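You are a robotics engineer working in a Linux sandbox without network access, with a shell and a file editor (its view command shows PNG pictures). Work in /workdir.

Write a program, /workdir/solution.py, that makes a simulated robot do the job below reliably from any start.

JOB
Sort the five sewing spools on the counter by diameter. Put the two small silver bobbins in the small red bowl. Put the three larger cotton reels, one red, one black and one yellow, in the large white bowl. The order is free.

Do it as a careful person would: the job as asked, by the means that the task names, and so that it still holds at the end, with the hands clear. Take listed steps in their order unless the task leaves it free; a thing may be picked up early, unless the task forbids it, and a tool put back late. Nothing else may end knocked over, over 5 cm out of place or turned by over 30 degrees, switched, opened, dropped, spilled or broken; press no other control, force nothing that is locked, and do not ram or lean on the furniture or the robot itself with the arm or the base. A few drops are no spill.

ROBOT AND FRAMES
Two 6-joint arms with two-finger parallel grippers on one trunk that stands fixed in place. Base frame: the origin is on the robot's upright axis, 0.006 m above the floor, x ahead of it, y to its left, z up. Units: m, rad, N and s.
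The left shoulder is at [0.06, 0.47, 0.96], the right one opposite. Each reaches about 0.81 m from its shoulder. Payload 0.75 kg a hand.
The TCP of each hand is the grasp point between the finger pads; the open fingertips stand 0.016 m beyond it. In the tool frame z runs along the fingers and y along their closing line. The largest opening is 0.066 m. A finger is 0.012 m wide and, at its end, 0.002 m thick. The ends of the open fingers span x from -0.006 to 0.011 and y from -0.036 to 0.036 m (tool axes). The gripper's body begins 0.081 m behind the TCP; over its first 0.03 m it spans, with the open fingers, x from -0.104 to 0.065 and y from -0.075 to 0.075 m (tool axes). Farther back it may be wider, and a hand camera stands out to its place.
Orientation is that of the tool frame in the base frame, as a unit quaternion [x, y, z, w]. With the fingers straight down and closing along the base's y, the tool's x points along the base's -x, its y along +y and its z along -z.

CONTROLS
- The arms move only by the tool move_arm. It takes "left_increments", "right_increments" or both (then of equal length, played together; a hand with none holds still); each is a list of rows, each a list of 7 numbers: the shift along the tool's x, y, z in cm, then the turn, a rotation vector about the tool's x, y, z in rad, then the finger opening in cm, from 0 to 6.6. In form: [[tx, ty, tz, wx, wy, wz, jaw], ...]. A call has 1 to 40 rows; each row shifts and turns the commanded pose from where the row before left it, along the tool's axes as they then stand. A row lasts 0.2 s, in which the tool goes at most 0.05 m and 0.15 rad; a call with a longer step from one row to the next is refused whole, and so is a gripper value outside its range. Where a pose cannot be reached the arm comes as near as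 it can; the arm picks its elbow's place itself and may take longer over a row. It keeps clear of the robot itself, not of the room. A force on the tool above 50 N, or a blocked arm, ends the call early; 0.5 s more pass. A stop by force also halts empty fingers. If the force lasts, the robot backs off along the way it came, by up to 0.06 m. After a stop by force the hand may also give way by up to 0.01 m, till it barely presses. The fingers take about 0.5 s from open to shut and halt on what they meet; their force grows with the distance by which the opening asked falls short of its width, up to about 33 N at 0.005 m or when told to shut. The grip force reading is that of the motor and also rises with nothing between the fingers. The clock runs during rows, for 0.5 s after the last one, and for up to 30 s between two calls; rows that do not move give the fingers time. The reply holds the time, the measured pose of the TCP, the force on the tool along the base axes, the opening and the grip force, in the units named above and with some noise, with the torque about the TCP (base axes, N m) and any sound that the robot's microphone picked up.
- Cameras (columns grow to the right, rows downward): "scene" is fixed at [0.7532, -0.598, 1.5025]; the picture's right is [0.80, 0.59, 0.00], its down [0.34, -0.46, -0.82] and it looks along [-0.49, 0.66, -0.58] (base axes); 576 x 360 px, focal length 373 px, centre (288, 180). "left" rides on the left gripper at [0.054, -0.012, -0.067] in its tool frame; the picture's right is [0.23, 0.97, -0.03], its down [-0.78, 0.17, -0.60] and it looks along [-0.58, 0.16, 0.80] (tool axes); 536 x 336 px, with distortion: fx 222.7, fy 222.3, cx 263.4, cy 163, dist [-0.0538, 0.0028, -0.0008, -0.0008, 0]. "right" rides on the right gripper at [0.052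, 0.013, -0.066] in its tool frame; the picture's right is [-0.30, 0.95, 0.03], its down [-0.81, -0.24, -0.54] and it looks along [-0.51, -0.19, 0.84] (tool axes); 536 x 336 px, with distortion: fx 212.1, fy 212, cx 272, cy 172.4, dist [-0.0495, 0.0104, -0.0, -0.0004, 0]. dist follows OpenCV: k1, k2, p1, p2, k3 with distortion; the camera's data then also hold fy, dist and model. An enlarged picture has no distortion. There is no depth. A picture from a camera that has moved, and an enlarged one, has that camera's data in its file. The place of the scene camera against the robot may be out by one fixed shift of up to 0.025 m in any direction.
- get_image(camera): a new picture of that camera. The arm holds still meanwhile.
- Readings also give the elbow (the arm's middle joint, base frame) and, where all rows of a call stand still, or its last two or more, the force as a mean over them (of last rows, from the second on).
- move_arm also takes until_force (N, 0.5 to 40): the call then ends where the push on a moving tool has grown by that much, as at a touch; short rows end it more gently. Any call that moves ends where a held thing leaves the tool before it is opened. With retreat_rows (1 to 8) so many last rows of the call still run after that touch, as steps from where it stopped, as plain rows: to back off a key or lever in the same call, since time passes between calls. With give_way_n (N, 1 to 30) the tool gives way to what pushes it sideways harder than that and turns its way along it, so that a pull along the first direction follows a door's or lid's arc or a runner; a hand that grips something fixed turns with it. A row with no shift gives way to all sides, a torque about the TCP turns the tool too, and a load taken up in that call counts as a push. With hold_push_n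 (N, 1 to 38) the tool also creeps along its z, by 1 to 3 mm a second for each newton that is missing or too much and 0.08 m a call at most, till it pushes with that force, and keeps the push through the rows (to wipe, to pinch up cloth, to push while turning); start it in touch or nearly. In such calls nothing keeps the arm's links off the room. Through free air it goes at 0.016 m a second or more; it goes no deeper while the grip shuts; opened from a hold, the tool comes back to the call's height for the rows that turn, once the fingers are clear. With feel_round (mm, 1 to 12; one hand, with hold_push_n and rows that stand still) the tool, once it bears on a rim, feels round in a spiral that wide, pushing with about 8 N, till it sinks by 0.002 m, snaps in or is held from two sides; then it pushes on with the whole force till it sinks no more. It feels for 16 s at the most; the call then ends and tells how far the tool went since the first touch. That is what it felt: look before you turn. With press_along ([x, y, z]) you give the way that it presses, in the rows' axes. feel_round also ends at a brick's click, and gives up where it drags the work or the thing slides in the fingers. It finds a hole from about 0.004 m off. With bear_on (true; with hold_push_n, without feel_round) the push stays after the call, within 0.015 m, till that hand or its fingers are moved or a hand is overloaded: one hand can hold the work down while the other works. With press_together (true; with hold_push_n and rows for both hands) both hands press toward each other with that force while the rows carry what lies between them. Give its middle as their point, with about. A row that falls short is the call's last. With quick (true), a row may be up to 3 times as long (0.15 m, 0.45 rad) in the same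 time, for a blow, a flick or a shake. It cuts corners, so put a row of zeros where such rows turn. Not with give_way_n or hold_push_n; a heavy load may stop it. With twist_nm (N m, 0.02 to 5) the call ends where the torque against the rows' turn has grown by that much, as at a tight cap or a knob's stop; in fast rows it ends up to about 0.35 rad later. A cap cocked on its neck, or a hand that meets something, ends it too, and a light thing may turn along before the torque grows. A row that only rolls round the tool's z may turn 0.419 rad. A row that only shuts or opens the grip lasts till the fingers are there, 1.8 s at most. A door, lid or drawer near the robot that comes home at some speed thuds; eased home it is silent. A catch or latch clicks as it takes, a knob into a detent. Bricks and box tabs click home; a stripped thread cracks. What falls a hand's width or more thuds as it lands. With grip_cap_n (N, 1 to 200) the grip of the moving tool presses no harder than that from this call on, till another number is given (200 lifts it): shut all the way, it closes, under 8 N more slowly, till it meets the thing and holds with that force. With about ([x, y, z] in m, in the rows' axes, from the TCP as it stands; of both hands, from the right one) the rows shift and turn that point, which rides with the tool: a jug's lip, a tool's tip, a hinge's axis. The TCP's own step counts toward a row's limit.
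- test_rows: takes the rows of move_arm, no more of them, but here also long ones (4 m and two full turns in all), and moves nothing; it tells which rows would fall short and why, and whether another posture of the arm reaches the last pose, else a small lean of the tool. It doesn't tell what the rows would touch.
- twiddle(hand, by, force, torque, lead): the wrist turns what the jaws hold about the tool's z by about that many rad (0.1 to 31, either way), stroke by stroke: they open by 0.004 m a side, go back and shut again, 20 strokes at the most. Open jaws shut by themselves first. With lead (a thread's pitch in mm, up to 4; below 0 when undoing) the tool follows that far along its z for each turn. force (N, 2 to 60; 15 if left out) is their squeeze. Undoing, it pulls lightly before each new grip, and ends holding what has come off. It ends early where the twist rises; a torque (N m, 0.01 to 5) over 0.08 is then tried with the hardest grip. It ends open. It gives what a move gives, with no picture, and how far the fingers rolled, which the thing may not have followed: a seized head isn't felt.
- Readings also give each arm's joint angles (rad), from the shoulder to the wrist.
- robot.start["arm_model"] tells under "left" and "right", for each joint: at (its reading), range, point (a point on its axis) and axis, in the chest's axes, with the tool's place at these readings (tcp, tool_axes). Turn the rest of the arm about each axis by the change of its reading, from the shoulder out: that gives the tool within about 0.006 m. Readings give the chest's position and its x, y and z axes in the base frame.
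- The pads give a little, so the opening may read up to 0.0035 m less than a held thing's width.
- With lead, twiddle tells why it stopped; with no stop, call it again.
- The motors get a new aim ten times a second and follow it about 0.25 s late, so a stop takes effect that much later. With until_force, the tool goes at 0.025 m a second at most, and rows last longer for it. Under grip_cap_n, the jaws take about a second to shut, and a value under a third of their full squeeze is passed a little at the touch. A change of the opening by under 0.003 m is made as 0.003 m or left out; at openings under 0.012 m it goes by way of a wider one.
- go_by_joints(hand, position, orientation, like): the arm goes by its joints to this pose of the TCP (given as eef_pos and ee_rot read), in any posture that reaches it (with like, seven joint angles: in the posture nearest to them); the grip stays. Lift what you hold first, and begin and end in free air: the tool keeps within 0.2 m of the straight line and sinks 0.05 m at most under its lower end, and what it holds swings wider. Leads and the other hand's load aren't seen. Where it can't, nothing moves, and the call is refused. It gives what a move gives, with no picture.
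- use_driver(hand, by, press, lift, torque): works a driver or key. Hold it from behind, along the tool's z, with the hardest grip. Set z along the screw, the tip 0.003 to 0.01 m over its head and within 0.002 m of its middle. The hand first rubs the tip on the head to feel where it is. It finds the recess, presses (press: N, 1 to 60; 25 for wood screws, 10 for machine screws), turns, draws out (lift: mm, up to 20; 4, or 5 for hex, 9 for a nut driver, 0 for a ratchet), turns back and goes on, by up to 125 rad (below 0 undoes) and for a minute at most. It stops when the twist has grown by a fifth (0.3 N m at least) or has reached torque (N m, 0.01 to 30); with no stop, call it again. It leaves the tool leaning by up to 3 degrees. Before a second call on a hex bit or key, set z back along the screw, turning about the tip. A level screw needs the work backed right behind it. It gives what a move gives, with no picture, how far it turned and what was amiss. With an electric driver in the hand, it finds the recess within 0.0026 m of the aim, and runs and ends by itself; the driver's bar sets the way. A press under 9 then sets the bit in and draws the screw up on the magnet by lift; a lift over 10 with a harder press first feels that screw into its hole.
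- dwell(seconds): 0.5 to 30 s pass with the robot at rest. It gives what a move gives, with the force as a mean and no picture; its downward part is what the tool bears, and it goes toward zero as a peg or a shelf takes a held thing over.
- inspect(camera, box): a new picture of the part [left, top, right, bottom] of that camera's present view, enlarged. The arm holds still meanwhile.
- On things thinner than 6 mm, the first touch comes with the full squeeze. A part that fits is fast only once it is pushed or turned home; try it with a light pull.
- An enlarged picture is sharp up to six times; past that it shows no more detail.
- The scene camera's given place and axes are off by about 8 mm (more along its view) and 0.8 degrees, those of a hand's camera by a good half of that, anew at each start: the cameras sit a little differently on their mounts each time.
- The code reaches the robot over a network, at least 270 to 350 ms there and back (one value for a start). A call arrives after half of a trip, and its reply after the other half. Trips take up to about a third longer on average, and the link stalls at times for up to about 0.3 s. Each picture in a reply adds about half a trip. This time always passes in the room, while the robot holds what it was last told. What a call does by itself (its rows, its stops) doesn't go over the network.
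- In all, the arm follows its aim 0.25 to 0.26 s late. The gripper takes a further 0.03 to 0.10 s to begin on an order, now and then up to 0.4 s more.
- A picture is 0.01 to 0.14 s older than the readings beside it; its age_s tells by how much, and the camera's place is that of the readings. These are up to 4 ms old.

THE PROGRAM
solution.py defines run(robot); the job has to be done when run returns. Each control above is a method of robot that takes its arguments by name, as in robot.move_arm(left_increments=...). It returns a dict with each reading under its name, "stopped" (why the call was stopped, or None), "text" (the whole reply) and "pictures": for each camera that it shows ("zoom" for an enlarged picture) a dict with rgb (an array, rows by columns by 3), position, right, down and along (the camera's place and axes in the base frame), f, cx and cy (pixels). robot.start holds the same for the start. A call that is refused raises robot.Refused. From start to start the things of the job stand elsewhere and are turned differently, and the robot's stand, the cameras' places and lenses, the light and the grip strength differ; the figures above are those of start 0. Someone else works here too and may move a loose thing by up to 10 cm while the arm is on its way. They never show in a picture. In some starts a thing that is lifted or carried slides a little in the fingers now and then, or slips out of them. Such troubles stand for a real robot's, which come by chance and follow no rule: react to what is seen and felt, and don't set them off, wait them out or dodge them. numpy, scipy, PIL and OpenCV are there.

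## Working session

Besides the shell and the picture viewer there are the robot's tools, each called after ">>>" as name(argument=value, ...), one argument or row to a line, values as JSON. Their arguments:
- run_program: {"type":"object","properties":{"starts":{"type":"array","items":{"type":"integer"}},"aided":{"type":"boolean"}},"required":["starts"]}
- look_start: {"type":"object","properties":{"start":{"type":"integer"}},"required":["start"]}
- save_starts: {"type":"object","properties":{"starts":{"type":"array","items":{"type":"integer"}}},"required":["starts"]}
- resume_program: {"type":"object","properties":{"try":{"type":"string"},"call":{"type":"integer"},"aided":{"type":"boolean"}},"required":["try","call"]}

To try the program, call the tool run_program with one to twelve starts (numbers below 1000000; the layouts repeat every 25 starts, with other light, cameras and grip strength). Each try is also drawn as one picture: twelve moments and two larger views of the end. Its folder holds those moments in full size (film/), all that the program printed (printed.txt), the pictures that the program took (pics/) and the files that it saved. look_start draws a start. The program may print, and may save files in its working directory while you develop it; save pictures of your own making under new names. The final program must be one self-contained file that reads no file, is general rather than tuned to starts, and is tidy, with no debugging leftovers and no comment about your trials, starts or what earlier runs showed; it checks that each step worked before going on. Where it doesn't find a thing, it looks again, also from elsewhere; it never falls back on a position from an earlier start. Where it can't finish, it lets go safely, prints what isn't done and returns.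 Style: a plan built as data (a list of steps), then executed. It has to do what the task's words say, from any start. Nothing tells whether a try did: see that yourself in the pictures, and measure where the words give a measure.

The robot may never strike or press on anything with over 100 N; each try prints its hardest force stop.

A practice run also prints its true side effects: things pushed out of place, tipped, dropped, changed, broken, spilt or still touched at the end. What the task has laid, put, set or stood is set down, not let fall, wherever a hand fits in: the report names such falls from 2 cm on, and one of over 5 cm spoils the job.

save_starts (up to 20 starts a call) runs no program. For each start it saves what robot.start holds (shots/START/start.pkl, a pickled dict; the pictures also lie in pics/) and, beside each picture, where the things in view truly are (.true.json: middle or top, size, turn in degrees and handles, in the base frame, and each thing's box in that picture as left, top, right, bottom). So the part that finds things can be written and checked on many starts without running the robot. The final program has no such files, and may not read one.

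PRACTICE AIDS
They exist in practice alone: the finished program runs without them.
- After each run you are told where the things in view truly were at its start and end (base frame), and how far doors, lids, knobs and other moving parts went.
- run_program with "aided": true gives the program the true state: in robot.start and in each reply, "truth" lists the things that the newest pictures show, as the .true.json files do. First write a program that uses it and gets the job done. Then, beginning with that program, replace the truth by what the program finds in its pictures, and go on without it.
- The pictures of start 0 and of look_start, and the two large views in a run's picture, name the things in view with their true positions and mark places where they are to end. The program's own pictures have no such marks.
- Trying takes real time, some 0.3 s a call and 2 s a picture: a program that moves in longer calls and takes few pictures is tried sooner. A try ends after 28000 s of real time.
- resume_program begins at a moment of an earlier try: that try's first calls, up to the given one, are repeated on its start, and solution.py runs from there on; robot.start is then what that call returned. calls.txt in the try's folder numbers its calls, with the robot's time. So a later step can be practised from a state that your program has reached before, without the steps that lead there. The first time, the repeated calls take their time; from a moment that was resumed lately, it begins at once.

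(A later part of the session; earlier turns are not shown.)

View /workdir/view/a.png

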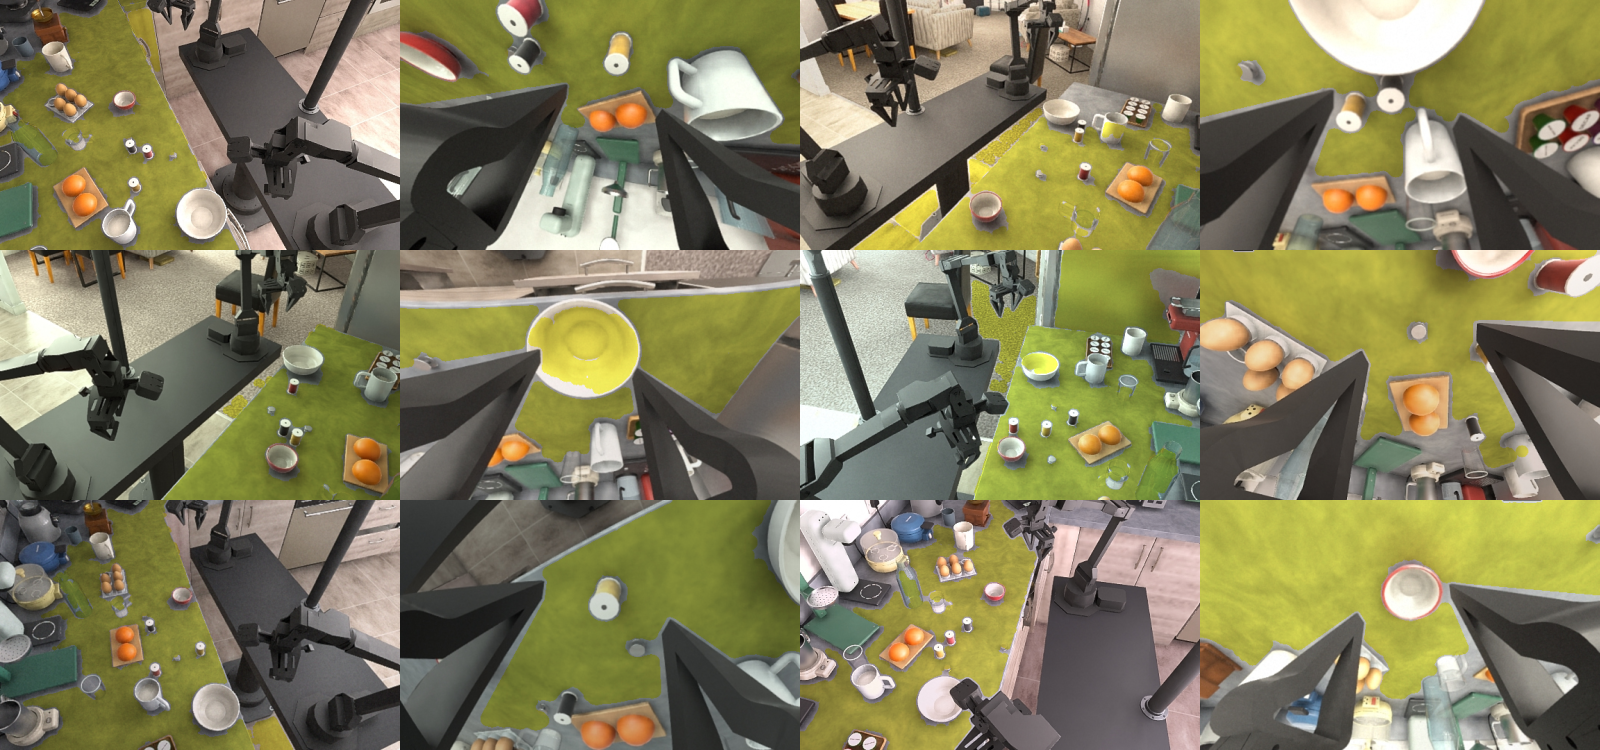

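```bash
cd /workdir && ls -la . dev && cat dev/p1_arm.py
```

```text
.:
total 36
drwxr-xr-x  8 agent agent 4096 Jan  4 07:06 .
drwxr-xr-x 22 root  root  4096 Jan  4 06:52 ..
drwxr-xr-x  3 agent agent 4096 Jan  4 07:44 dev
drwxr-xr-x  2 agent agent 4096 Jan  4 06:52 pics
drwxr-xr-x 19 agent agent 4096 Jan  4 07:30 runs
drwxr-xr-x 42 agent agent 4096 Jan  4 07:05 shots
-rw-r--r--  1 agent agent  114 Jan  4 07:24 solution.py
drwxr-xr-x  3 agent agent 4096 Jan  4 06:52 start0
drwxr-xr-x  2 agent agent 4096 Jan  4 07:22 view

dev:
total 728
drwxr-xr-x 3 agent agent   4096 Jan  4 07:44 .
drwxr-xr-x 8 agent agent   4096 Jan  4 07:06 ..
drwxr-xr-x 2 agent agent   4096 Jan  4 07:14 __pycache__
-rw-r--r-- 1 agent agent   2202 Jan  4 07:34 camoff.pkl
-rw-r--r-- 1 agent agent   1650 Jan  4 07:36 camshift.pkl
-rw-r--r-- 1 agent agent   3154 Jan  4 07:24 collect.py
-rw-r--r-- 1 agent agent    551 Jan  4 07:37 common.py
-rw-r--r-- 1 agent agent    383 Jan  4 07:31 data.py
-rw-r--r-- 1 agent agent 462282 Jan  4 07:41 det.pkl
-rw-r--r-- 1 agent agent   2999 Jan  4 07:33 fing.py
-rw-r--r-- 1 agent agent   1655 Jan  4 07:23 fitj.py
-rw-r--r-- 1 agent agent   1474 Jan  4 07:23 fitj2.py
-rw-r--r-- 1 agent agent 131715 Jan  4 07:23 jd.pkl
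-rw-r--r-- 1 agent agent    695 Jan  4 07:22 jd.py
-rw-r--r-- 1 agent agent   1219 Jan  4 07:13 kin.py
-rw-r--r-- 1 agent agent   2154 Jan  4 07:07 lib0.py
-rw-r--r-- 1 agent agent    442 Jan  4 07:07 mont.py
-rw-r--r-- 1 agent agent   9117 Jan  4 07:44 p1_arm.py
-rw-r--r-- 1 agent agent   9041 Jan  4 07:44 p2_view.py
-rw-r--r-- 1 agent agent  11947 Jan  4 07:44 p3_find.py
-rw-r--r-- 1 agent agent  13665 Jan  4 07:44 p4_hand.py
-rw-r--r-- 1 agent agent    846 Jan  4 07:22 plot.py
-rw-r--r-- 1 agent agent    686 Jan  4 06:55 sheet.py
-rw-r--r-- 1 agent agent   2803 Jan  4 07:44 t_all.py
-rw-r--r-- 1 agent agent    645 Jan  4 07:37 t_bowl.py
-rw-r--r-- 1 agent agent   1602 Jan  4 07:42 t_err.py
-rw-r--r-- 1 agent agent    771 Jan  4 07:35 t_fing.py
-rw-r--r-- 1 agent agent    974 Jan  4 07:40 t_show.py
-rw-r--r-- 1 agent agent    795 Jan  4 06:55 truth.py
"""Sorts the sewing spools: bobbins into the red bowl, cotton reels into the white bowl."""
from copy import copy
from dataclasses import dataclass, replace
from itertools import product

import cv2
import numpy as np
from scipy import ndimage
from scipy.optimize import least_squares
from scipy.spatial.transform import Rotation

UP = np.array([0.0, 0.0, 1.0])
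FULL_OPENING = 0.066


class Trouble(Exception):
    """A step did not go as it should."""


def unit(v):
    return v / (np.linalg.norm(v, axis=-1, keepdims=True) + 1e-12)


def apart(a, b):
    """Distance as seen from above."""
    return np.linalg.norm(np.asarray(a)[..., :2] - np.asarray(b)[..., :2], axis=-1)


def rot_y(a):
    return np.array([[np.cos(a), 0, np.sin(a)], [0, 1, 0], [-np.sin(a), 0, np.cos(a)]])


def rot_z(a):
    return np.array([[np.cos(a), -np.sin(a), 0], [np.sin(a), np.cos(a), 0], [0, 0, 1]])


def turned(vector):
    return Rotation.from_rotvec(vector).as_matrix()


def turn_of(matrix):
    return Rotation.from_matrix(matrix).as_rotvec()


def disc(middle, radius, step):
    """A level grid of points round middle."""
    steps = np.arange(-radius, radius, step)
    grid = np.stack(np.meshgrid(steps, steps, [0.0]), -1).reshape(-1, 3)
    return middle + grid[np.linalg.norm(grid, axis=1) < radius]


def brush(radius):
    return cv2.getStructuringElement(cv2.MORPH_ELLIPSE, (2 * round(radius) + 1,) * 2)


# ---------------------------------------------------------------- arms

class Arm:
    """Kinematics and motion of one arm, with the joints' sag and friction made up for."""

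    def __init__(self, robot, side):
        self.robot, self.side = robot, side
        model = robot.start["arm_model"][side]
        points = np.array(model["point"] + [model["tcp"]]) + robot.start["chest position"]
        self.base, self.shoulder = points[0], points[1]
        self.sign = model["axis"][0][2]
        self.upper, self.fore, self.hand = (np.linalg.norm(points[b] - points[a])
                                            for a, b in ((1, 3), (3, 5), (5, 7)))
        self.limits = np.delete(model["range"], 2, axis=0)
        upper = rot_z(-self.sign * model["at"][0]) @ (points[3] - points[1])
        self.crank = np.arctan2(upper[0], upper[2]) - model["at"][1]
        self.read(robot.start)
        self.jaw = FULL_OPENING
        self.skew = np.eye(3)  # the true tool axes in those that are read
        self.lean = np.zeros(6)
        self.aim = self.forward(self.joints - self.lag(self.joints, self.lean))

    def read(self, reply):
        self.joints = np.delete(reply[self.side + "_joint angles"], 2)
        self.position = np.array(reply[self.side + "_eef_pos"])
        self.axes = self.forward(self.joints)[1]
        self.width = reply[self.side + "_width"]

    def links(self, q):
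        """Elbow, wrist, TCP and tool axes at these joint angles."""
        waist = rot_z(self.sign * q[0])
        forearm = waist @ rot_y(q[1] + q[2])
        axes = forearm @ rot_z(self.sign * q[3]) @ rot_y(q[4]) @ rot_z(self.sign * q[5])
        elbow = self.shoulder + self.upper * (waist @ rot_y(q[1] + self.crank))[:, 2]
        wrist = elbow + self.fore * forearm[:, 2]
        return elbow, wrist, wrist + self.hand * axes[:, 2], axes

    def forward(self, q):
        return self.links(q)[2:]

    def inverse(self, position, axes, margin=0.0):
        """Joint angles for a tool pose, or None if it is not reached with this margin (rad)."""
        wrist = position - self.hand * axes[:, 2] - self.shoulder
        cosine = (wrist @ wrist - self.upper ** 2 - self.fore ** 2) / (2 * self.upper * self.fore)
        if abs(cosine) > np.cos(0.12 + 2 * margin):
            return None
        bend, bearing = np.arccos(cosine), np.arctan2(wrist[1], wrist[0])
        pitch = (np.arctan2(np.hypot(*wrist[:2]), wrist[2])
                 - np.arctan2(self.fore * np.sin(bend), self.upper + self.fore * cosine))
        m = (rot_z(bearing) @ rot_y(pitch + bend)).T @ axes
        q = np.array([self.sign * bearing, pitch - self.crank, bend + self.crank,
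                      self.sign * np.arctan2(m[1, 2], m[0, 2]), np.arccos(np.clip(m[2, 2], -1, 1)),
                      self.sign * np.arctan2(m[2, 1], -m[2, 0])])
        room = np.minimum(q - self.limits[:, 0], self.limits[:, 1] - q).min()
        return q if room > 0.03 + margin / 2 and q[4] > 0.15 else None

    @property
    def pose(self):
        return self.position, self.axes @ self.skew

    def posture(self, position, axes, margin=0.0):
        """As inverse, for true tool axes."""
        return self.inverse(position, axes @ self.skew.T, margin)

    def bearing(self, point):
        return np.arctan2(point[1] - self.shoulder[1], point[0] - self.shoulder[0])

    def tool_axes(self, point, tilt, swing=0.0):
        """Fingers leaning outward by tilt, swung about the vertical; the closing line stays level."""
        return rot_z(self.bearing(point) + swing) @ rot_y(np.pi - tilt)

    def lag(self, q, lean):
        """How far the joints rest from their command; lean is the way that each last moved."""
        lever = self.upper * np.sin(q[1] + self.crank) + self.fore / 2 * np.sin(q[1] + q[2])
        sag = np.array([0, 0.057 * lever, 0.007, 0, 0.002, 0])
        friction = np.array([0.002, 0.010 + 0.029 * lever, 0.007, 0.0016, 0.0028, 0.0028])
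        return sag - lean * friction

    def line(self, start, end, step):
        """Joint angles along a straight line between two poses, or None if it leaves the reach."""
        turn = turn_of(end[1] @ start[1].T)
        count = int(max(np.linalg.norm(end[0] - start[0]) / step, np.linalg.norm(turn) / 0.09)) + 1
        path = [self.posture(start[0] + s * (end[0] - start[0]), turned(s * turn) @ start[1])
                for s in np.arange(1, count + 1) / count]
        return None if any(q is None for q in path) else path

    def sweep(self, start, end, step):
        """Joint angles along an even change from one posture to another."""
        poses = [self.forward(q) for q in np.linspace(start, end, 9)]
        count = int(8 * max(max(np.linalg.norm(b[0] - a[0]) / step,
                                np.linalg.norm(turn_of(b[1] @ a[1].T)) / 0.09)
                            for a, b in zip(poses, poses[1:]))) + 1
        return list(np.linspace(start, end, count + 1)[1:])

    def move(self, position, axes, step=0.025, free=True):
        """Goes to a pose: straight where the joints can follow that, else by the joints."""
        end = self.posture(position, axes)
        if end is None:
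            raise Trouble(f"the {self.side} arm does not reach there")
        path = self.line(self.pose, (position, axes), step)
        if path is None or np.abs(np.diff([self.joints] + path, axis=0)).max() > 0.3:
            path = self.sweep(self.joints, end, step)
        self.follow(path, free)

    def settle(self, position, axes, within=0.002):
        """Goes slowly to a pose near the work, and takes up what it falls short by."""
        self.move(position, axes, 0.008, free=False)
        miss = position - self.position
        if np.linalg.norm(miss) > within:
            self.move(position + np.clip(miss, -0.003, 0.003), axes, 0.008, free=False)

    def follow(self, path, free=True):
        """Plays a path of joint angles; in free air, what is left over corrects the known aim."""
        rows, last = [], self.joints
        for q in path:
            lean = np.where(np.abs(q - last) > 0.001, np.sign(q - last), self.lean)
            if lean[1] != self.lean[1]:
                rows += self.rows_to(last - self.lag(last, 0.6 * lean))
            rows += self.rows_to(q - self.lag(q, lean))
            last, self.lean = q, lean
        self.play(rows + [self.still()])
        if free:
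            position, axes = self.forward(last)
            self.aim = (self.aim[0] + 0.7 * np.clip(self.position - position, -0.02, 0.02),
                        turned(0.4 * turn_of(self.axes @ axes.T)) @ self.aim[1])

    def rows_to(self, q):
        (start, start_axes), (end, end_axes) = self.aim, self.forward(q)
        turn = turn_of(start_axes.T @ end_axes)
        count = int(max(np.linalg.norm(end - start) / 0.048, np.linalg.norm(turn) / 0.145)) + 1
        self.aim = (end, end_axes)
        return [[*(100 * (start_axes @ turned(turn * i / count)).T @ (end - start) / count),
                 *(turn / count), 100 * self.jaw] for i in range(count)]

    def still(self):
        return [0, 0, 0, 0, 0, 0, 100 * self.jaw]

    def play(self, rows, **options):
        for first in range(0, len(rows), 40):
            part = np.round(rows[first:first + 40], 6).tolist()
            reply = self.robot.move_arm(**{self.side + "_increments": part}, **options)
            self.read(reply)
            if reply["stopped"]:
                self.aim, self.lean = (self.position, self.axes), np.zeros(6)
                raise Trouble(f"the {self.side} arm stopped: {reply['stopped']}")

    def grip(self, opening, **options):
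        self.jaw = float(np.clip(opening, 0, FULL_OPENING))
        self.play([self.still()] * 3, **options)
```

```bash
cd /workdir && cat dev/p2_view.py
```

```text
# ---------------------------------------------------------------- pictures

class View:
    """A picture with the camera that took it."""

    def __init__(self, picture):
        self.rgb = np.asarray(picture["rgb"], np.float32)
        self.eye = np.array(picture["position"], float)
        self.axes = np.column_stack([picture[name] for name in ("right", "down", "along")])
        self.focal = np.array([picture["f"], picture.get("fy", picture["f"])])
        self.centre = np.array([picture["cx"], picture["cy"]]) - 0.5
        self.distortion = np.array(picture.get("dist", np.zeros(5)), float)
        self.size = np.array(self.rgb.shape[1::-1])
        self.unhidden = np.ones(self.rgb.shape[:2], np.float32)
        self.tone = np.log(self.rgb + 0.5 * np.median(self.rgb) + 5)
        self.edge_maps = {}
        self.grey = self.calm = self.bare = None

    def project(self, points):
        local = (points - self.eye) @ self.axes
        flat = local[..., :2] / np.maximum(local[..., 2:], 1e-3)
        if self.distortion.any():
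            k1, k2, p1, p2, k3 = self.distortion
            r2 = np.minimum((flat ** 2).sum(-1, keepdims=True), 4.0)
            skew = np.clip(2 * flat @ [[p2], [p1]], -0.1, 0.1)
            flat = flat * (1 + r2 * (k1 + r2 * (k2 + r2 * k3)) + skew) + r2 * [p2, p1]
        return flat * self.focal + self.centre

    def project_edges(self, points, tangents):
        """Pixels and unit normals of edges in space."""
        pixels = self.project(points)
        return pixels, unit(self.project(points + 1e-4 * tangents) - pixels)[..., ::-1] * [-1, 1]

    @staticmethod
    def sample(image, pixels):
        """The image's values at these pixels; 0 outside it."""
        flat = np.clip(pixels, -1e4, 1e4).astype(np.float32).reshape(-1, 2)
        padded = np.resize(flat, (len(flat) // 1024 + 1, 1024, 2))
        values = cv2.remap(image, padded, None, cv2.INTER_LINEAR).reshape(-1, *image.shape[2:])
        return values[:len(flat)].reshape(pixels.shape[:-1] + image.shape[2:])

    def colour(self, points):
        return self.sample(self.rgb, self.project(points)) + 1

    def sees(self, points):
        return self.sample(self.unhidden, self.project(points)) > 0.99

    def scale(self, points):
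        """Pixels to a metre at these points."""
        return self.focal[0] / np.maximum((points - self.eye) @ self.axes[:, 2], 0.03)

    def edge_map(self, blur):
        """Each pixel's edge direction (as a doubled angle), of length near 1 on a clear edge."""
        blur = round(blur * 2) / 2
        if blur not in self.edge_maps:
            tone = cv2.GaussianBlur(self.tone, (0, 0), 0.8)
            gx, gy = (cv2.Scharr(tone, -1, *way, scale=1 / 32) for way in ((1, 0), (0, 1)))
            xx, yy, xy = (cv2.GaussianBlur(a.mean(2), (0, 0), max(blur, 0.5))
                          for a in (gx * gx, gy * gy, gx * gy))
            floor = 4 * np.percentile(xx + yy, 40) + 1e-6
            self.edge_maps[blur] = np.dstack([xx - yy, 2 * xy]) / (xx + yy + floor)[..., None]
        return self.edge_maps[blur]

    def agreement(self, points, tangents, blur):
        """From -1 to 1 for each point: whether the picture has an edge there that runs this way."""
        pixels, normals = self.project_edges(points, tangents)
        found, nx, ny = self.sample(self.edge_map(blur), pixels), normals[..., 0], normals[..., 1]
        return found[..., 0] * (nx * nx - ny * ny) + found[..., 1] * 2 * nx * ny

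    def hide(self, points):
        """Marks the part of the picture behind the hull of these points as not seen."""
        hull = cv2.convexHull(np.clip(self.project(points), -5e3, 5e3).astype(np.int32))
        cv2.fillConvexPoly(self.unhidden, hull, 0)
        cv2.polylines(self.unhidden, [hull], True, 0, int(0.002 * self.scale(points[0])) + 1)

    def find_counter(self, middle):
        """Takes the commonest colour about this place as the counter's, and marks where it lies bare."""
        grid = disc(middle, 0.2, 0.006)
        pixels = self.project(grid)[self.sees(grid)]
        if len(pixels) < 20:
            pixels = np.argwhere(self.unhidden[::8, ::8])[:, ::-1] * 8.0
        smooth = np.log(cv2.GaussianBlur(self.rgb, (0, 0), 1.2) + 1)
        colours = self.sample(smooth, pixels)
        near = np.linalg.norm(colours[::len(colours) // 150 + 1, None] - colours, axis=-1) < 0.25
        self.grey = np.exp(np.median(colours[near[near.sum(1).argmax()]], 0))
        smooth -= np.log(self.grey)
        light = smooth.mean(2)
        slope = np.hypot(*np.gradient(light))
        calm = ((np.ptp(smooth, axis=2) < 0.2) & (np.abs(light + 0.1) < 0.6) & (self.unhidden > 0)
                & (slope < 0.008 + 4 * np.percentile(self.sample(slope, pixels), 35)))
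        self.calm = calm.astype(np.float32)
        opened = cv2.morphologyEx(self.calm, cv2.MORPH_OPEN, brush(min(0.009 * self.scale(middle), 20)))
        labels = ndimage.label(opened)[0]
        votes = np.bincount(labels[tuple(pixels.astype(int).T[::-1])], minlength=labels.max() + 1)
        votes[0] = 0
        self.bare = (votes > 0.25 * votes.max())[labels].astype(np.float32)
        return self

    def box_around(self, points):
        """The part of the picture that holds these points, in the picture's own proportions."""
        pixels = self.project(points)
        low, high = pixels.min(0), pixels.max(0)
        half = self.size / 2 * np.clip(((high - low) / self.size).max(), 1 / 6, 0.9)
        middle = np.clip((low + high) / 2, half, self.size - half)
        return [int(v) for v in (*(middle - half), *(middle + half))]


def fit_edges(view, outline, spread, reach):
    """Draws outline(x) -> (points, tangents, shown) onto the edges near it, from x = 0 on.

    spread says how far each part of x may be expected to go, reach how far the edges may lie (pixels).
    Gives x, its deviations and the share of the outline that lies on an edge."""
    x, spread = np.zeros(len(spread)), np.asarray(spread)
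    tone = cv2.GaussianBlur(view.tone, (0, 0), 0.7)
    for span in (reach, max(reach / 2, 2.0), max(reach / 3, 1.5)):
        points, tangents, shown = outline(x * spread)
        shown = shown & view.sees(points)
        pixels, normals = view.project_edges(points, tangents)
        steps = np.arange(-span - 1, span + 1.01, 0.125)
        profile = view.sample(tone, pixels[:, None] + steps[:, None] * normals[:, None])
        contrast = np.linalg.norm(profile[:, 12:] - profile[:, :-12], axis=-1)
        contrast = ndimage.gaussian_filter1d(contrast, 3) * np.exp(-0.5 * (steps[6:-6] / (span + 1)) ** 2)
        edges = pixels + steps[6:-6][contrast.argmax(1), None] * normals

        def misses(x):
            miss = ((view.project(outline(x * spread)[0]) - edges) * normals).sum(1)[shown] / 0.6
            return np.r_[np.sign(miss) * np.sqrt(np.log1p(miss ** 2)), x]

        fit = least_squares(misses, x, method="lm", max_nfev=60)
        x = fit.x
    doubt = np.sqrt(np.diag(np.linalg.inv(fit.jac.T @ fit.jac))) * spread
    return x * spread, doubt, (np.abs(fit.fun[:-len(x)]) < 1.15).sum() / max(shown.sum(), 1)


# ---------------------------------------------------------------- the hand and its camera

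PAD_X, TIP_Z = 0.0027, 0.016
CUBE = np.array(list(product((-1, 1), repeat=3)))
FINGER_RIM = np.array([[12.4, 13.2, -8], [7.6, 2.3, 16], [7.6, 0, 16], [-2.1, 0, 16], [-12.6, 3, -12]]) / 1000


def finger_edges(width):
    """The outline of the open fingertips as the hand's camera sees it, in the tool frame."""
    points, tangents = [], []
    for side, (first, count) in product((1, -1), ((0, 10), (2, 4), (3, 10))):
        a, b = (FINGER_RIM[first:first + 2] + [0, width / 2, 0]) * [1, side, 1]
        points += list(np.linspace(a, b, count + 2)[1:-1])
        tangents += [side * unit(b - a)] * count
    return np.array(points), np.array(tangents)


def camera_shift(view, position, axes, width):
    """Where the camera truly sits against its given place (tool frame), and how well that fits."""
    points, tangents = finger_edges(width)

    def outline(shift):
        return position + (points - shift[..., None, :]) @ axes.T, tangents @ axes.T, np.ones(len(points), bool)

    shifts = np.array(list(product(np.linspace(-0.018, 0.018, 31), repeat=3)))
    pixels, normals = view.project_edges(*outline(shifts)[:2])
    tone, step = view.tone.mean(2), 0.0008 * view.scale(position)
    rise = view.sample(tone, pixels + step * normals) - view.sample(tone, pixels - step * normals)
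    rough = shifts[np.clip(rise, -0.15, 0.15).mean(1).argmax()]
    fine, _, share = fit_edges(view, lambda x: outline(rough + x), [0.003] * 3, 1.5 * step)
    return rough + fine, share


def finger_corners(width, side):
    """The corners of one finger's hull in the tool frame."""
    sections = ((TIP_Z, 0.005, 0.0025), (-0.040, 0.017, 0.029), (-0.062, 0.021, 0.032))
    return np.array([[PAD_X + x * half, side * (width / 2 + y * thick), z]
                     for z, half, thick in sections for x, y in product((-1, 1), (0, 1))])
```

```bash
cd /workdir && cat dev/p3_find.py
```

```text
# ---------------------------------------------------------------- finding things

@dataclass(frozen=True)
class Kind:
    name: str
    radius: float
    height: float
    count: int
    inside: tuple = ()  # a bowl's inner (radius, height), from its middle out


BOBBIN = Kind("bobbin", 0.01025, 0.0117, 2)
REEL = Kind("cotton reel", 0.0147, 0.048, 3)
RED_BOWL = Kind("red bowl", 0.042, 0.041, 1,
                ((0, 0.005), (0.017, 0.006), (0.026, 0.012), (0.033, 0.023), (0.038, 0.041)))
WHITE_BOWL = Kind("white bowl", 0.0715, 0.059, 1,
                  ((0, 0.007), (0.031, 0.008), (0.045, 0.016), (0.058, 0.030), (0.068, 0.059)))
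BOWL_FOR = {REEL: WHITE_BOWL, BOBBIN: RED_BOWL}
THREAD_RADIUS = 0.0133
LINING_RADIUS = 0.0383  # where the red bowl's pale inside meets its red rim
WHITE_BOWL_WALL = np.array([(0.0715, 0.057), (0.068, 0.043), (0.062, 0.028), (0.052, 0.014), (0.036, 0.002)])
LYING = [rot_z(a)[:, 0] for a in np.radians(np.arange(0, 180, 10))]


@dataclass(eq=False)
class Thing:
    kind: Kind
    centre: np.ndarray
    axis: np.ndarray
    score: float = 0.0
    colour: str = ""
    doubt: np.ndarray = None  # deviations of the fit: across, across and along the sight, then three turns
    ray: np.ndarray = None  # from the scene camera, as long as no hand's camera has seen it

    @property
    def upright(self):
        return abs(self.axis[2]) > 0.7

    @property
    def half_height(self):
        return self.kind.height / 2 if self.upright else self.kind.radius

    def hull(self, margin=0.0):
        """Points round both ends and the middle."""
        solid = Solid(self.centre, self.axis, self.centre + [0.3, 0.5, 0.8])
        heights = np.repeat([-1, 0, 1], 12) * (self.kind.height / 2 + margin)
        return solid.at(self.kind.radius + margin, heights, np.arange(36) * 30)[0]

    def __str__(self):
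        return f"{self.colour} {self.kind.name}".strip()


class Solid:
    """Points of round things at one or many centres; angle 0 and the upper end both face the camera."""

    def __init__(self, centres, axis, eye):
        self.centres = centres[..., None, :]
        sight = eye - self.centres
        self.axis = axis * np.where(sight @ axis[:, None] < 0, -1, 1) if abs(axis[2]) < 0.7 else axis
        self.rise = (sight * self.axis).sum(-1)
        across = sight - self.rise[..., None] * self.axis + 1e-7
        self.run = np.linalg.norm(across, axis=-1)
        self.front = unit(across)
        self.side = np.cross(self.axis, self.front)

    def at(self, radius, height, degrees):
        """Points, and the ring's tangents there; heights count from the middle."""
        angle, radius, height = (np.asarray(a, float)[..., None] for a in (np.radians(degrees), radius, height))
        spoke = np.cos(angle) * self.front + np.sin(angle) * self.side
        tangent = np.cos(angle) * self.side - np.sin(angle) * self.front
        return self.centres + radius * spoke + height * self.axis, tangent

    def reach(self, radius, height, degrees, level):
        """How far from the axis a point seems to lie, seen against the plane at this level."""
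        share = (level - height) / np.maximum(self.rise - height, 1e-3)
        return radius * (1 - share) + share * self.run * np.cos(np.radians(degrees))


def outline_of(kind, centres, axis, eye):
    """Points and tangents of the edges that a thing shows, and which of them are in sight."""
    solid, top, parts = Solid(centres, axis, eye), kind.height / 2, []
    ring = np.arange(0, 360, 7.5 if kind.inside else 15)
    if kind is RED_BOWL:
        parts.append((*solid.at(LINING_RADIUS, top - 0.001, ring), True))
    elif kind is WHITE_BOWL:
        radii, heights = (WHITE_BOWL_WALL - [0, top]).T
        outermost = np.argmax([solid.reach(r, h, ring, top) for r, h in zip(radii, heights)], 0)
        parts.append((*solid.at(radii[outermost], heights[outermost], ring), True))
    else:
        flange = 0.002 if kind is REEL else 0.0006
        parts.append((*solid.at(kind.radius, top - flange * (np.cos(np.radians(ring)) > 0), ring), True))
        arc = np.linspace(-60, 60, 7) if abs(axis[2]) > 0.7 else np.linspace(-75, 75, 11)
        parts.append((*solid.at(kind.radius, -top, arc),
                      solid.reach(kind.radius, -top, arc, top) > kind.radius + 0.002))
    if kind is REEL:
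        heights = np.tile(np.linspace(-0.8, 0.5, 6) * top, 2)
        angles = np.degrees(np.arccos(np.minimum(THREAD_RADIUS / solid.run, 1))) * np.repeat([-1, 1], 6)
        points = solid.at(THREAD_RADIUS, heights, angles)[0]
        parts.append((points, 0 * points + solid.axis, solid.reach(0, heights, 0, top) > 0.008))
    points, tangents = (np.concatenate([part[i] for part in parts], -2) for i in (0, 1))
    return points, tangents, np.concatenate([np.broadcast_to(s, p.shape[:-1]) for p, _, s in parts], -1)


def ramp(value, low, high):
    return np.clip((value - low) / (high - low), 0, 1)


def hues(colours):
    """From 0 to 1, how red, yellow and black these colours are; 1, 1, 1 is the counter's colour."""
    r, g, b = np.moveaxis(np.log(colours), -1, 0)
    return {"black": ramp(colours.max(-1), 1.3, 0.6) * ramp(np.ptp([r, g, b], axis=0), 0.45, 0.3),
            "red": ramp(r - g, 0.15, 0.35) * ramp((g - b) / (np.abs(r - g) + 0.05), 0.9, 0.55),
            "yellow": ramp(g - b, 0.2, 0.4) * ramp((r - g) / (np.abs(g - b) + 0.05), 0.6, 0.45)}


def likeness(view, kind, centres, axis):
    """From 0 to 1, how well the colours about these centres suit the kind; and a reel's thread colours."""
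    solid, top, ring = Solid(centres, axis, view.eye), kind.height / 2, np.arange(0, 360, 45)
    upright, steep = abs(axis[2]) > 0.7, ((solid.rise - top) / solid.run)[..., 0]

    def shade(radius, height, degrees=ring):
        return view.colour(solid.at(radius, height, degrees)[0]) / view.grey

    def mean_seen(values, radius, height):
        seen = view.sees(solid.at(radius, height, ring)[0])
        return (values * seen).sum(-1) / np.maximum(seen.sum(-1), 1)

    face = np.log(shade(0.62 * kind.radius, top))
    light, tint = (mean_seen(a, 0.62 * kind.radius, top) for a in (face.mean(-1), np.ptp(face, axis=-1)))
    plain = ramp(tint, 0.85, 0.6) if kind.inside else ramp(tint, 0.6, 0.4)
    if kind is WHITE_BOWL:
        inner, outer = (np.log(shade(share * kind.radius, top)).mean(-1) for share in (0.88, 1.25))
        return plain * ramp(mean_seen(ramp(inner - outer, 0, 0.15), 1.25 * kind.radius, top), 0.2, 0.5), None
    if kind is RED_BOWL:
        rim = np.max([hues(shade(r, top - 0.001))["red"] for r in (0.038, 0.040, 0.042)], 0)
        return plain * ramp(mean_seen(rim - hues(np.exp(face))["red"] / 2, 0.04, top), 0.1, 0.4), None
    hub = np.log(shade([0] + [0.001] * 4, top, [0, 0, 90, 180, 270])).mean(-1).min(-1) - light
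    even = ramp(mean_seen(np.abs(face.mean(-1) - light[..., None]), 0.62 * kind.radius, top), 0.15, 0.06)
    if kind is BOBBIN:
        around = centres[..., None, :] + 0.026 * np.array([rot_z(a)[:, 0] for a in np.radians(ring)])
        seen = view.sees(around)
        bare = (view.sample(view.calm, view.project(around)) * seen).sum(-1) / np.maximum(seen.sum(-1), 1)
        top_face = even * ramp(hub, -0.22, -0.1) * ramp(light, -1, -0.7) * ramp(steep, 0.3, 0.4)
        return plain * ramp(bare, 0.1, 0.35) * (top_face if upright else 1), None
    body = shade(THREAD_RADIUS, np.repeat([-0.6, -0.2, 0.2], 3) * top, [-35, 0, 35] * 3)
    threads = {name: value.mean(-1) for name, value in hues(body).items()}
    thread = ramp(np.max(list(threads.values()), 0), 0.1, 0.4)
    if upright:
        return plain * even * ramp(hub, -0.08, -0.22) * ramp(light, -0.15, 0.1) * ramp(steep, 0.15, 0.25), threads
    ends = [np.max([shade(kind.radius, end * (top - inset), [-30, 0, 30]).min(-1).mean(-1)
                    for inset in (-0.001, 0.001, 0.003)], 0) for end in (-1, 1)]
    return thread * ramp(np.min(ends, 0) / body.min(-1).mean(-1), 1.1, 1.35), threads


def support(view, kind, centres, axis, blur):
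    """How much of the outline the picture bears out; what is out of sight counts a little against it."""
    points, tangents, shown = outline_of(kind, centres, axis, view.eye)
    seen, unseen_weight = shown & view.sees(points), 0.12 if kind.inside else 0.4
    return ((view.agreement(points, tangents, blur) * seen).sum(-1)
            / (seen.sum(-1) + unseen_weight * (shown & ~seen).sum(-1)))


def refine(view, kind, centre, axis, tip=0.07):
    """Fits a thing's outline to the picture; its known size gives its distance."""
    sight = centre - view.eye
    sideways = unit(np.cross(sight, view.axes[:, 1]))
    frame = np.column_stack([sideways, unit(np.cross(sight, sideways)), unit(sight)])

    def pose(x):
        return centre + frame @ x[:3], turned(x[3:]) @ axis

    size = kind.radius * view.scale(centre)
    spread = [kind.radius / 3] * 2 + [min(0.06 * np.linalg.norm(sight), 0.015), tip, tip, 0.2]
    x, doubt, _ = fit_edges(view, lambda x: outline_of(kind, *pose(x), view.eye), spread,
                            max(2.0, (0.08 if kind.inside else 0.16) * size))
    looks, threads = likeness(view, kind, *pose(x))
    score = support(view, kind, *pose(x), max(0.5, 0.02 * size)) * looks
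    return Thing(kind, *pose(x), float(score), max(threads, key=threads.get) if threads else "", doubt)


def find(view, kind, middle, extent, axes=(UP,), least=0.6):
    """The things of a kind that rest within extent of middle and at about its level. Best first."""
    grid = disc(middle, extent, kind.radius / (12 if kind.inside else 6))
    grid = grid[(view.sees(grid) | bool(kind.inside)) & (view.scale(grid) * kind.radius > 5)]
    grid = grid[np.abs(view.project(grid) / view.size - 0.5).max(1) < 0.8]
    if len(axes) > 1:
        grid = grid[view.sample(view.bare, view.project(grid + kind.radius * UP)) < 0.5]
    if len(grid) == 0:
        return []
    blur = float(np.clip(0.07 * kind.radius * np.median(view.scale(grid)), 0.5, 4))
    guesses = []
    for axis in axes:
        centres = grid + UP * Thing(kind, middle, axis).half_height
        looks = likeness(view, kind, centres, axis)[0]
        centres, looks = centres[looks > 0.3], looks[looks > 0.3]
        if len(centres):
            scores = support(view, kind, centres, axis, blur) * (0.5 + looks / 2)
            guesses += [(scores[i], centres[i], axis) for i in np.flatnonzero(scores > 0.25)]
    tried, found = [], []
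    for _, centre, axis in sorted(guesses, key=lambda guess: -guess[0]):
        if len(tried) < 4 + 2 * kind.count and all(apart(centre, other) > 0.5 * kind.radius for other in tried):
            tried.append(centre)
            found.append(refine(view, kind, centre, axis))
    return distinct([thing for thing in found if thing.score >= least
                     and abs(thing.centre[2] - thing.half_height - middle[2]) < 0.03 + 2 * thing.doubt[2]])


def distinct(things):
    """The best of those that stand in each other's place."""
    kept = []
    for thing in sorted(things, key=lambda thing: -thing.score):
        if all(apart(thing.centre, other.centre) > 1.4 * thing.kind.radius for other in kept):
            kept.append(thing)
    return kept


def find_spools(view, middle, extent, lying=(), least=0.6):
    """The reels and bobbins in a picture; the kinds named in lying are sought on their sides too."""
    view, spools = copy(view), []
    view.unhidden = view.unhidden.copy()
    for kind in (REEL, BOBBIN):
        found = find(view, kind, middle, extent, least=max(least, 0.62) if kind is REEL else least)
        if kind in lying:
            fallen = find(view, kind, middle, extent, LYING, least)
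            found = distinct(found + [thing for thing in fallen if all(
                other.score < 0.7 or apart(thing.centre, other.centre) > 2 * kind.radius for other in found)])
        for thing in found:
            view.hide(thing.hull())
        spools += found
    return spools
```

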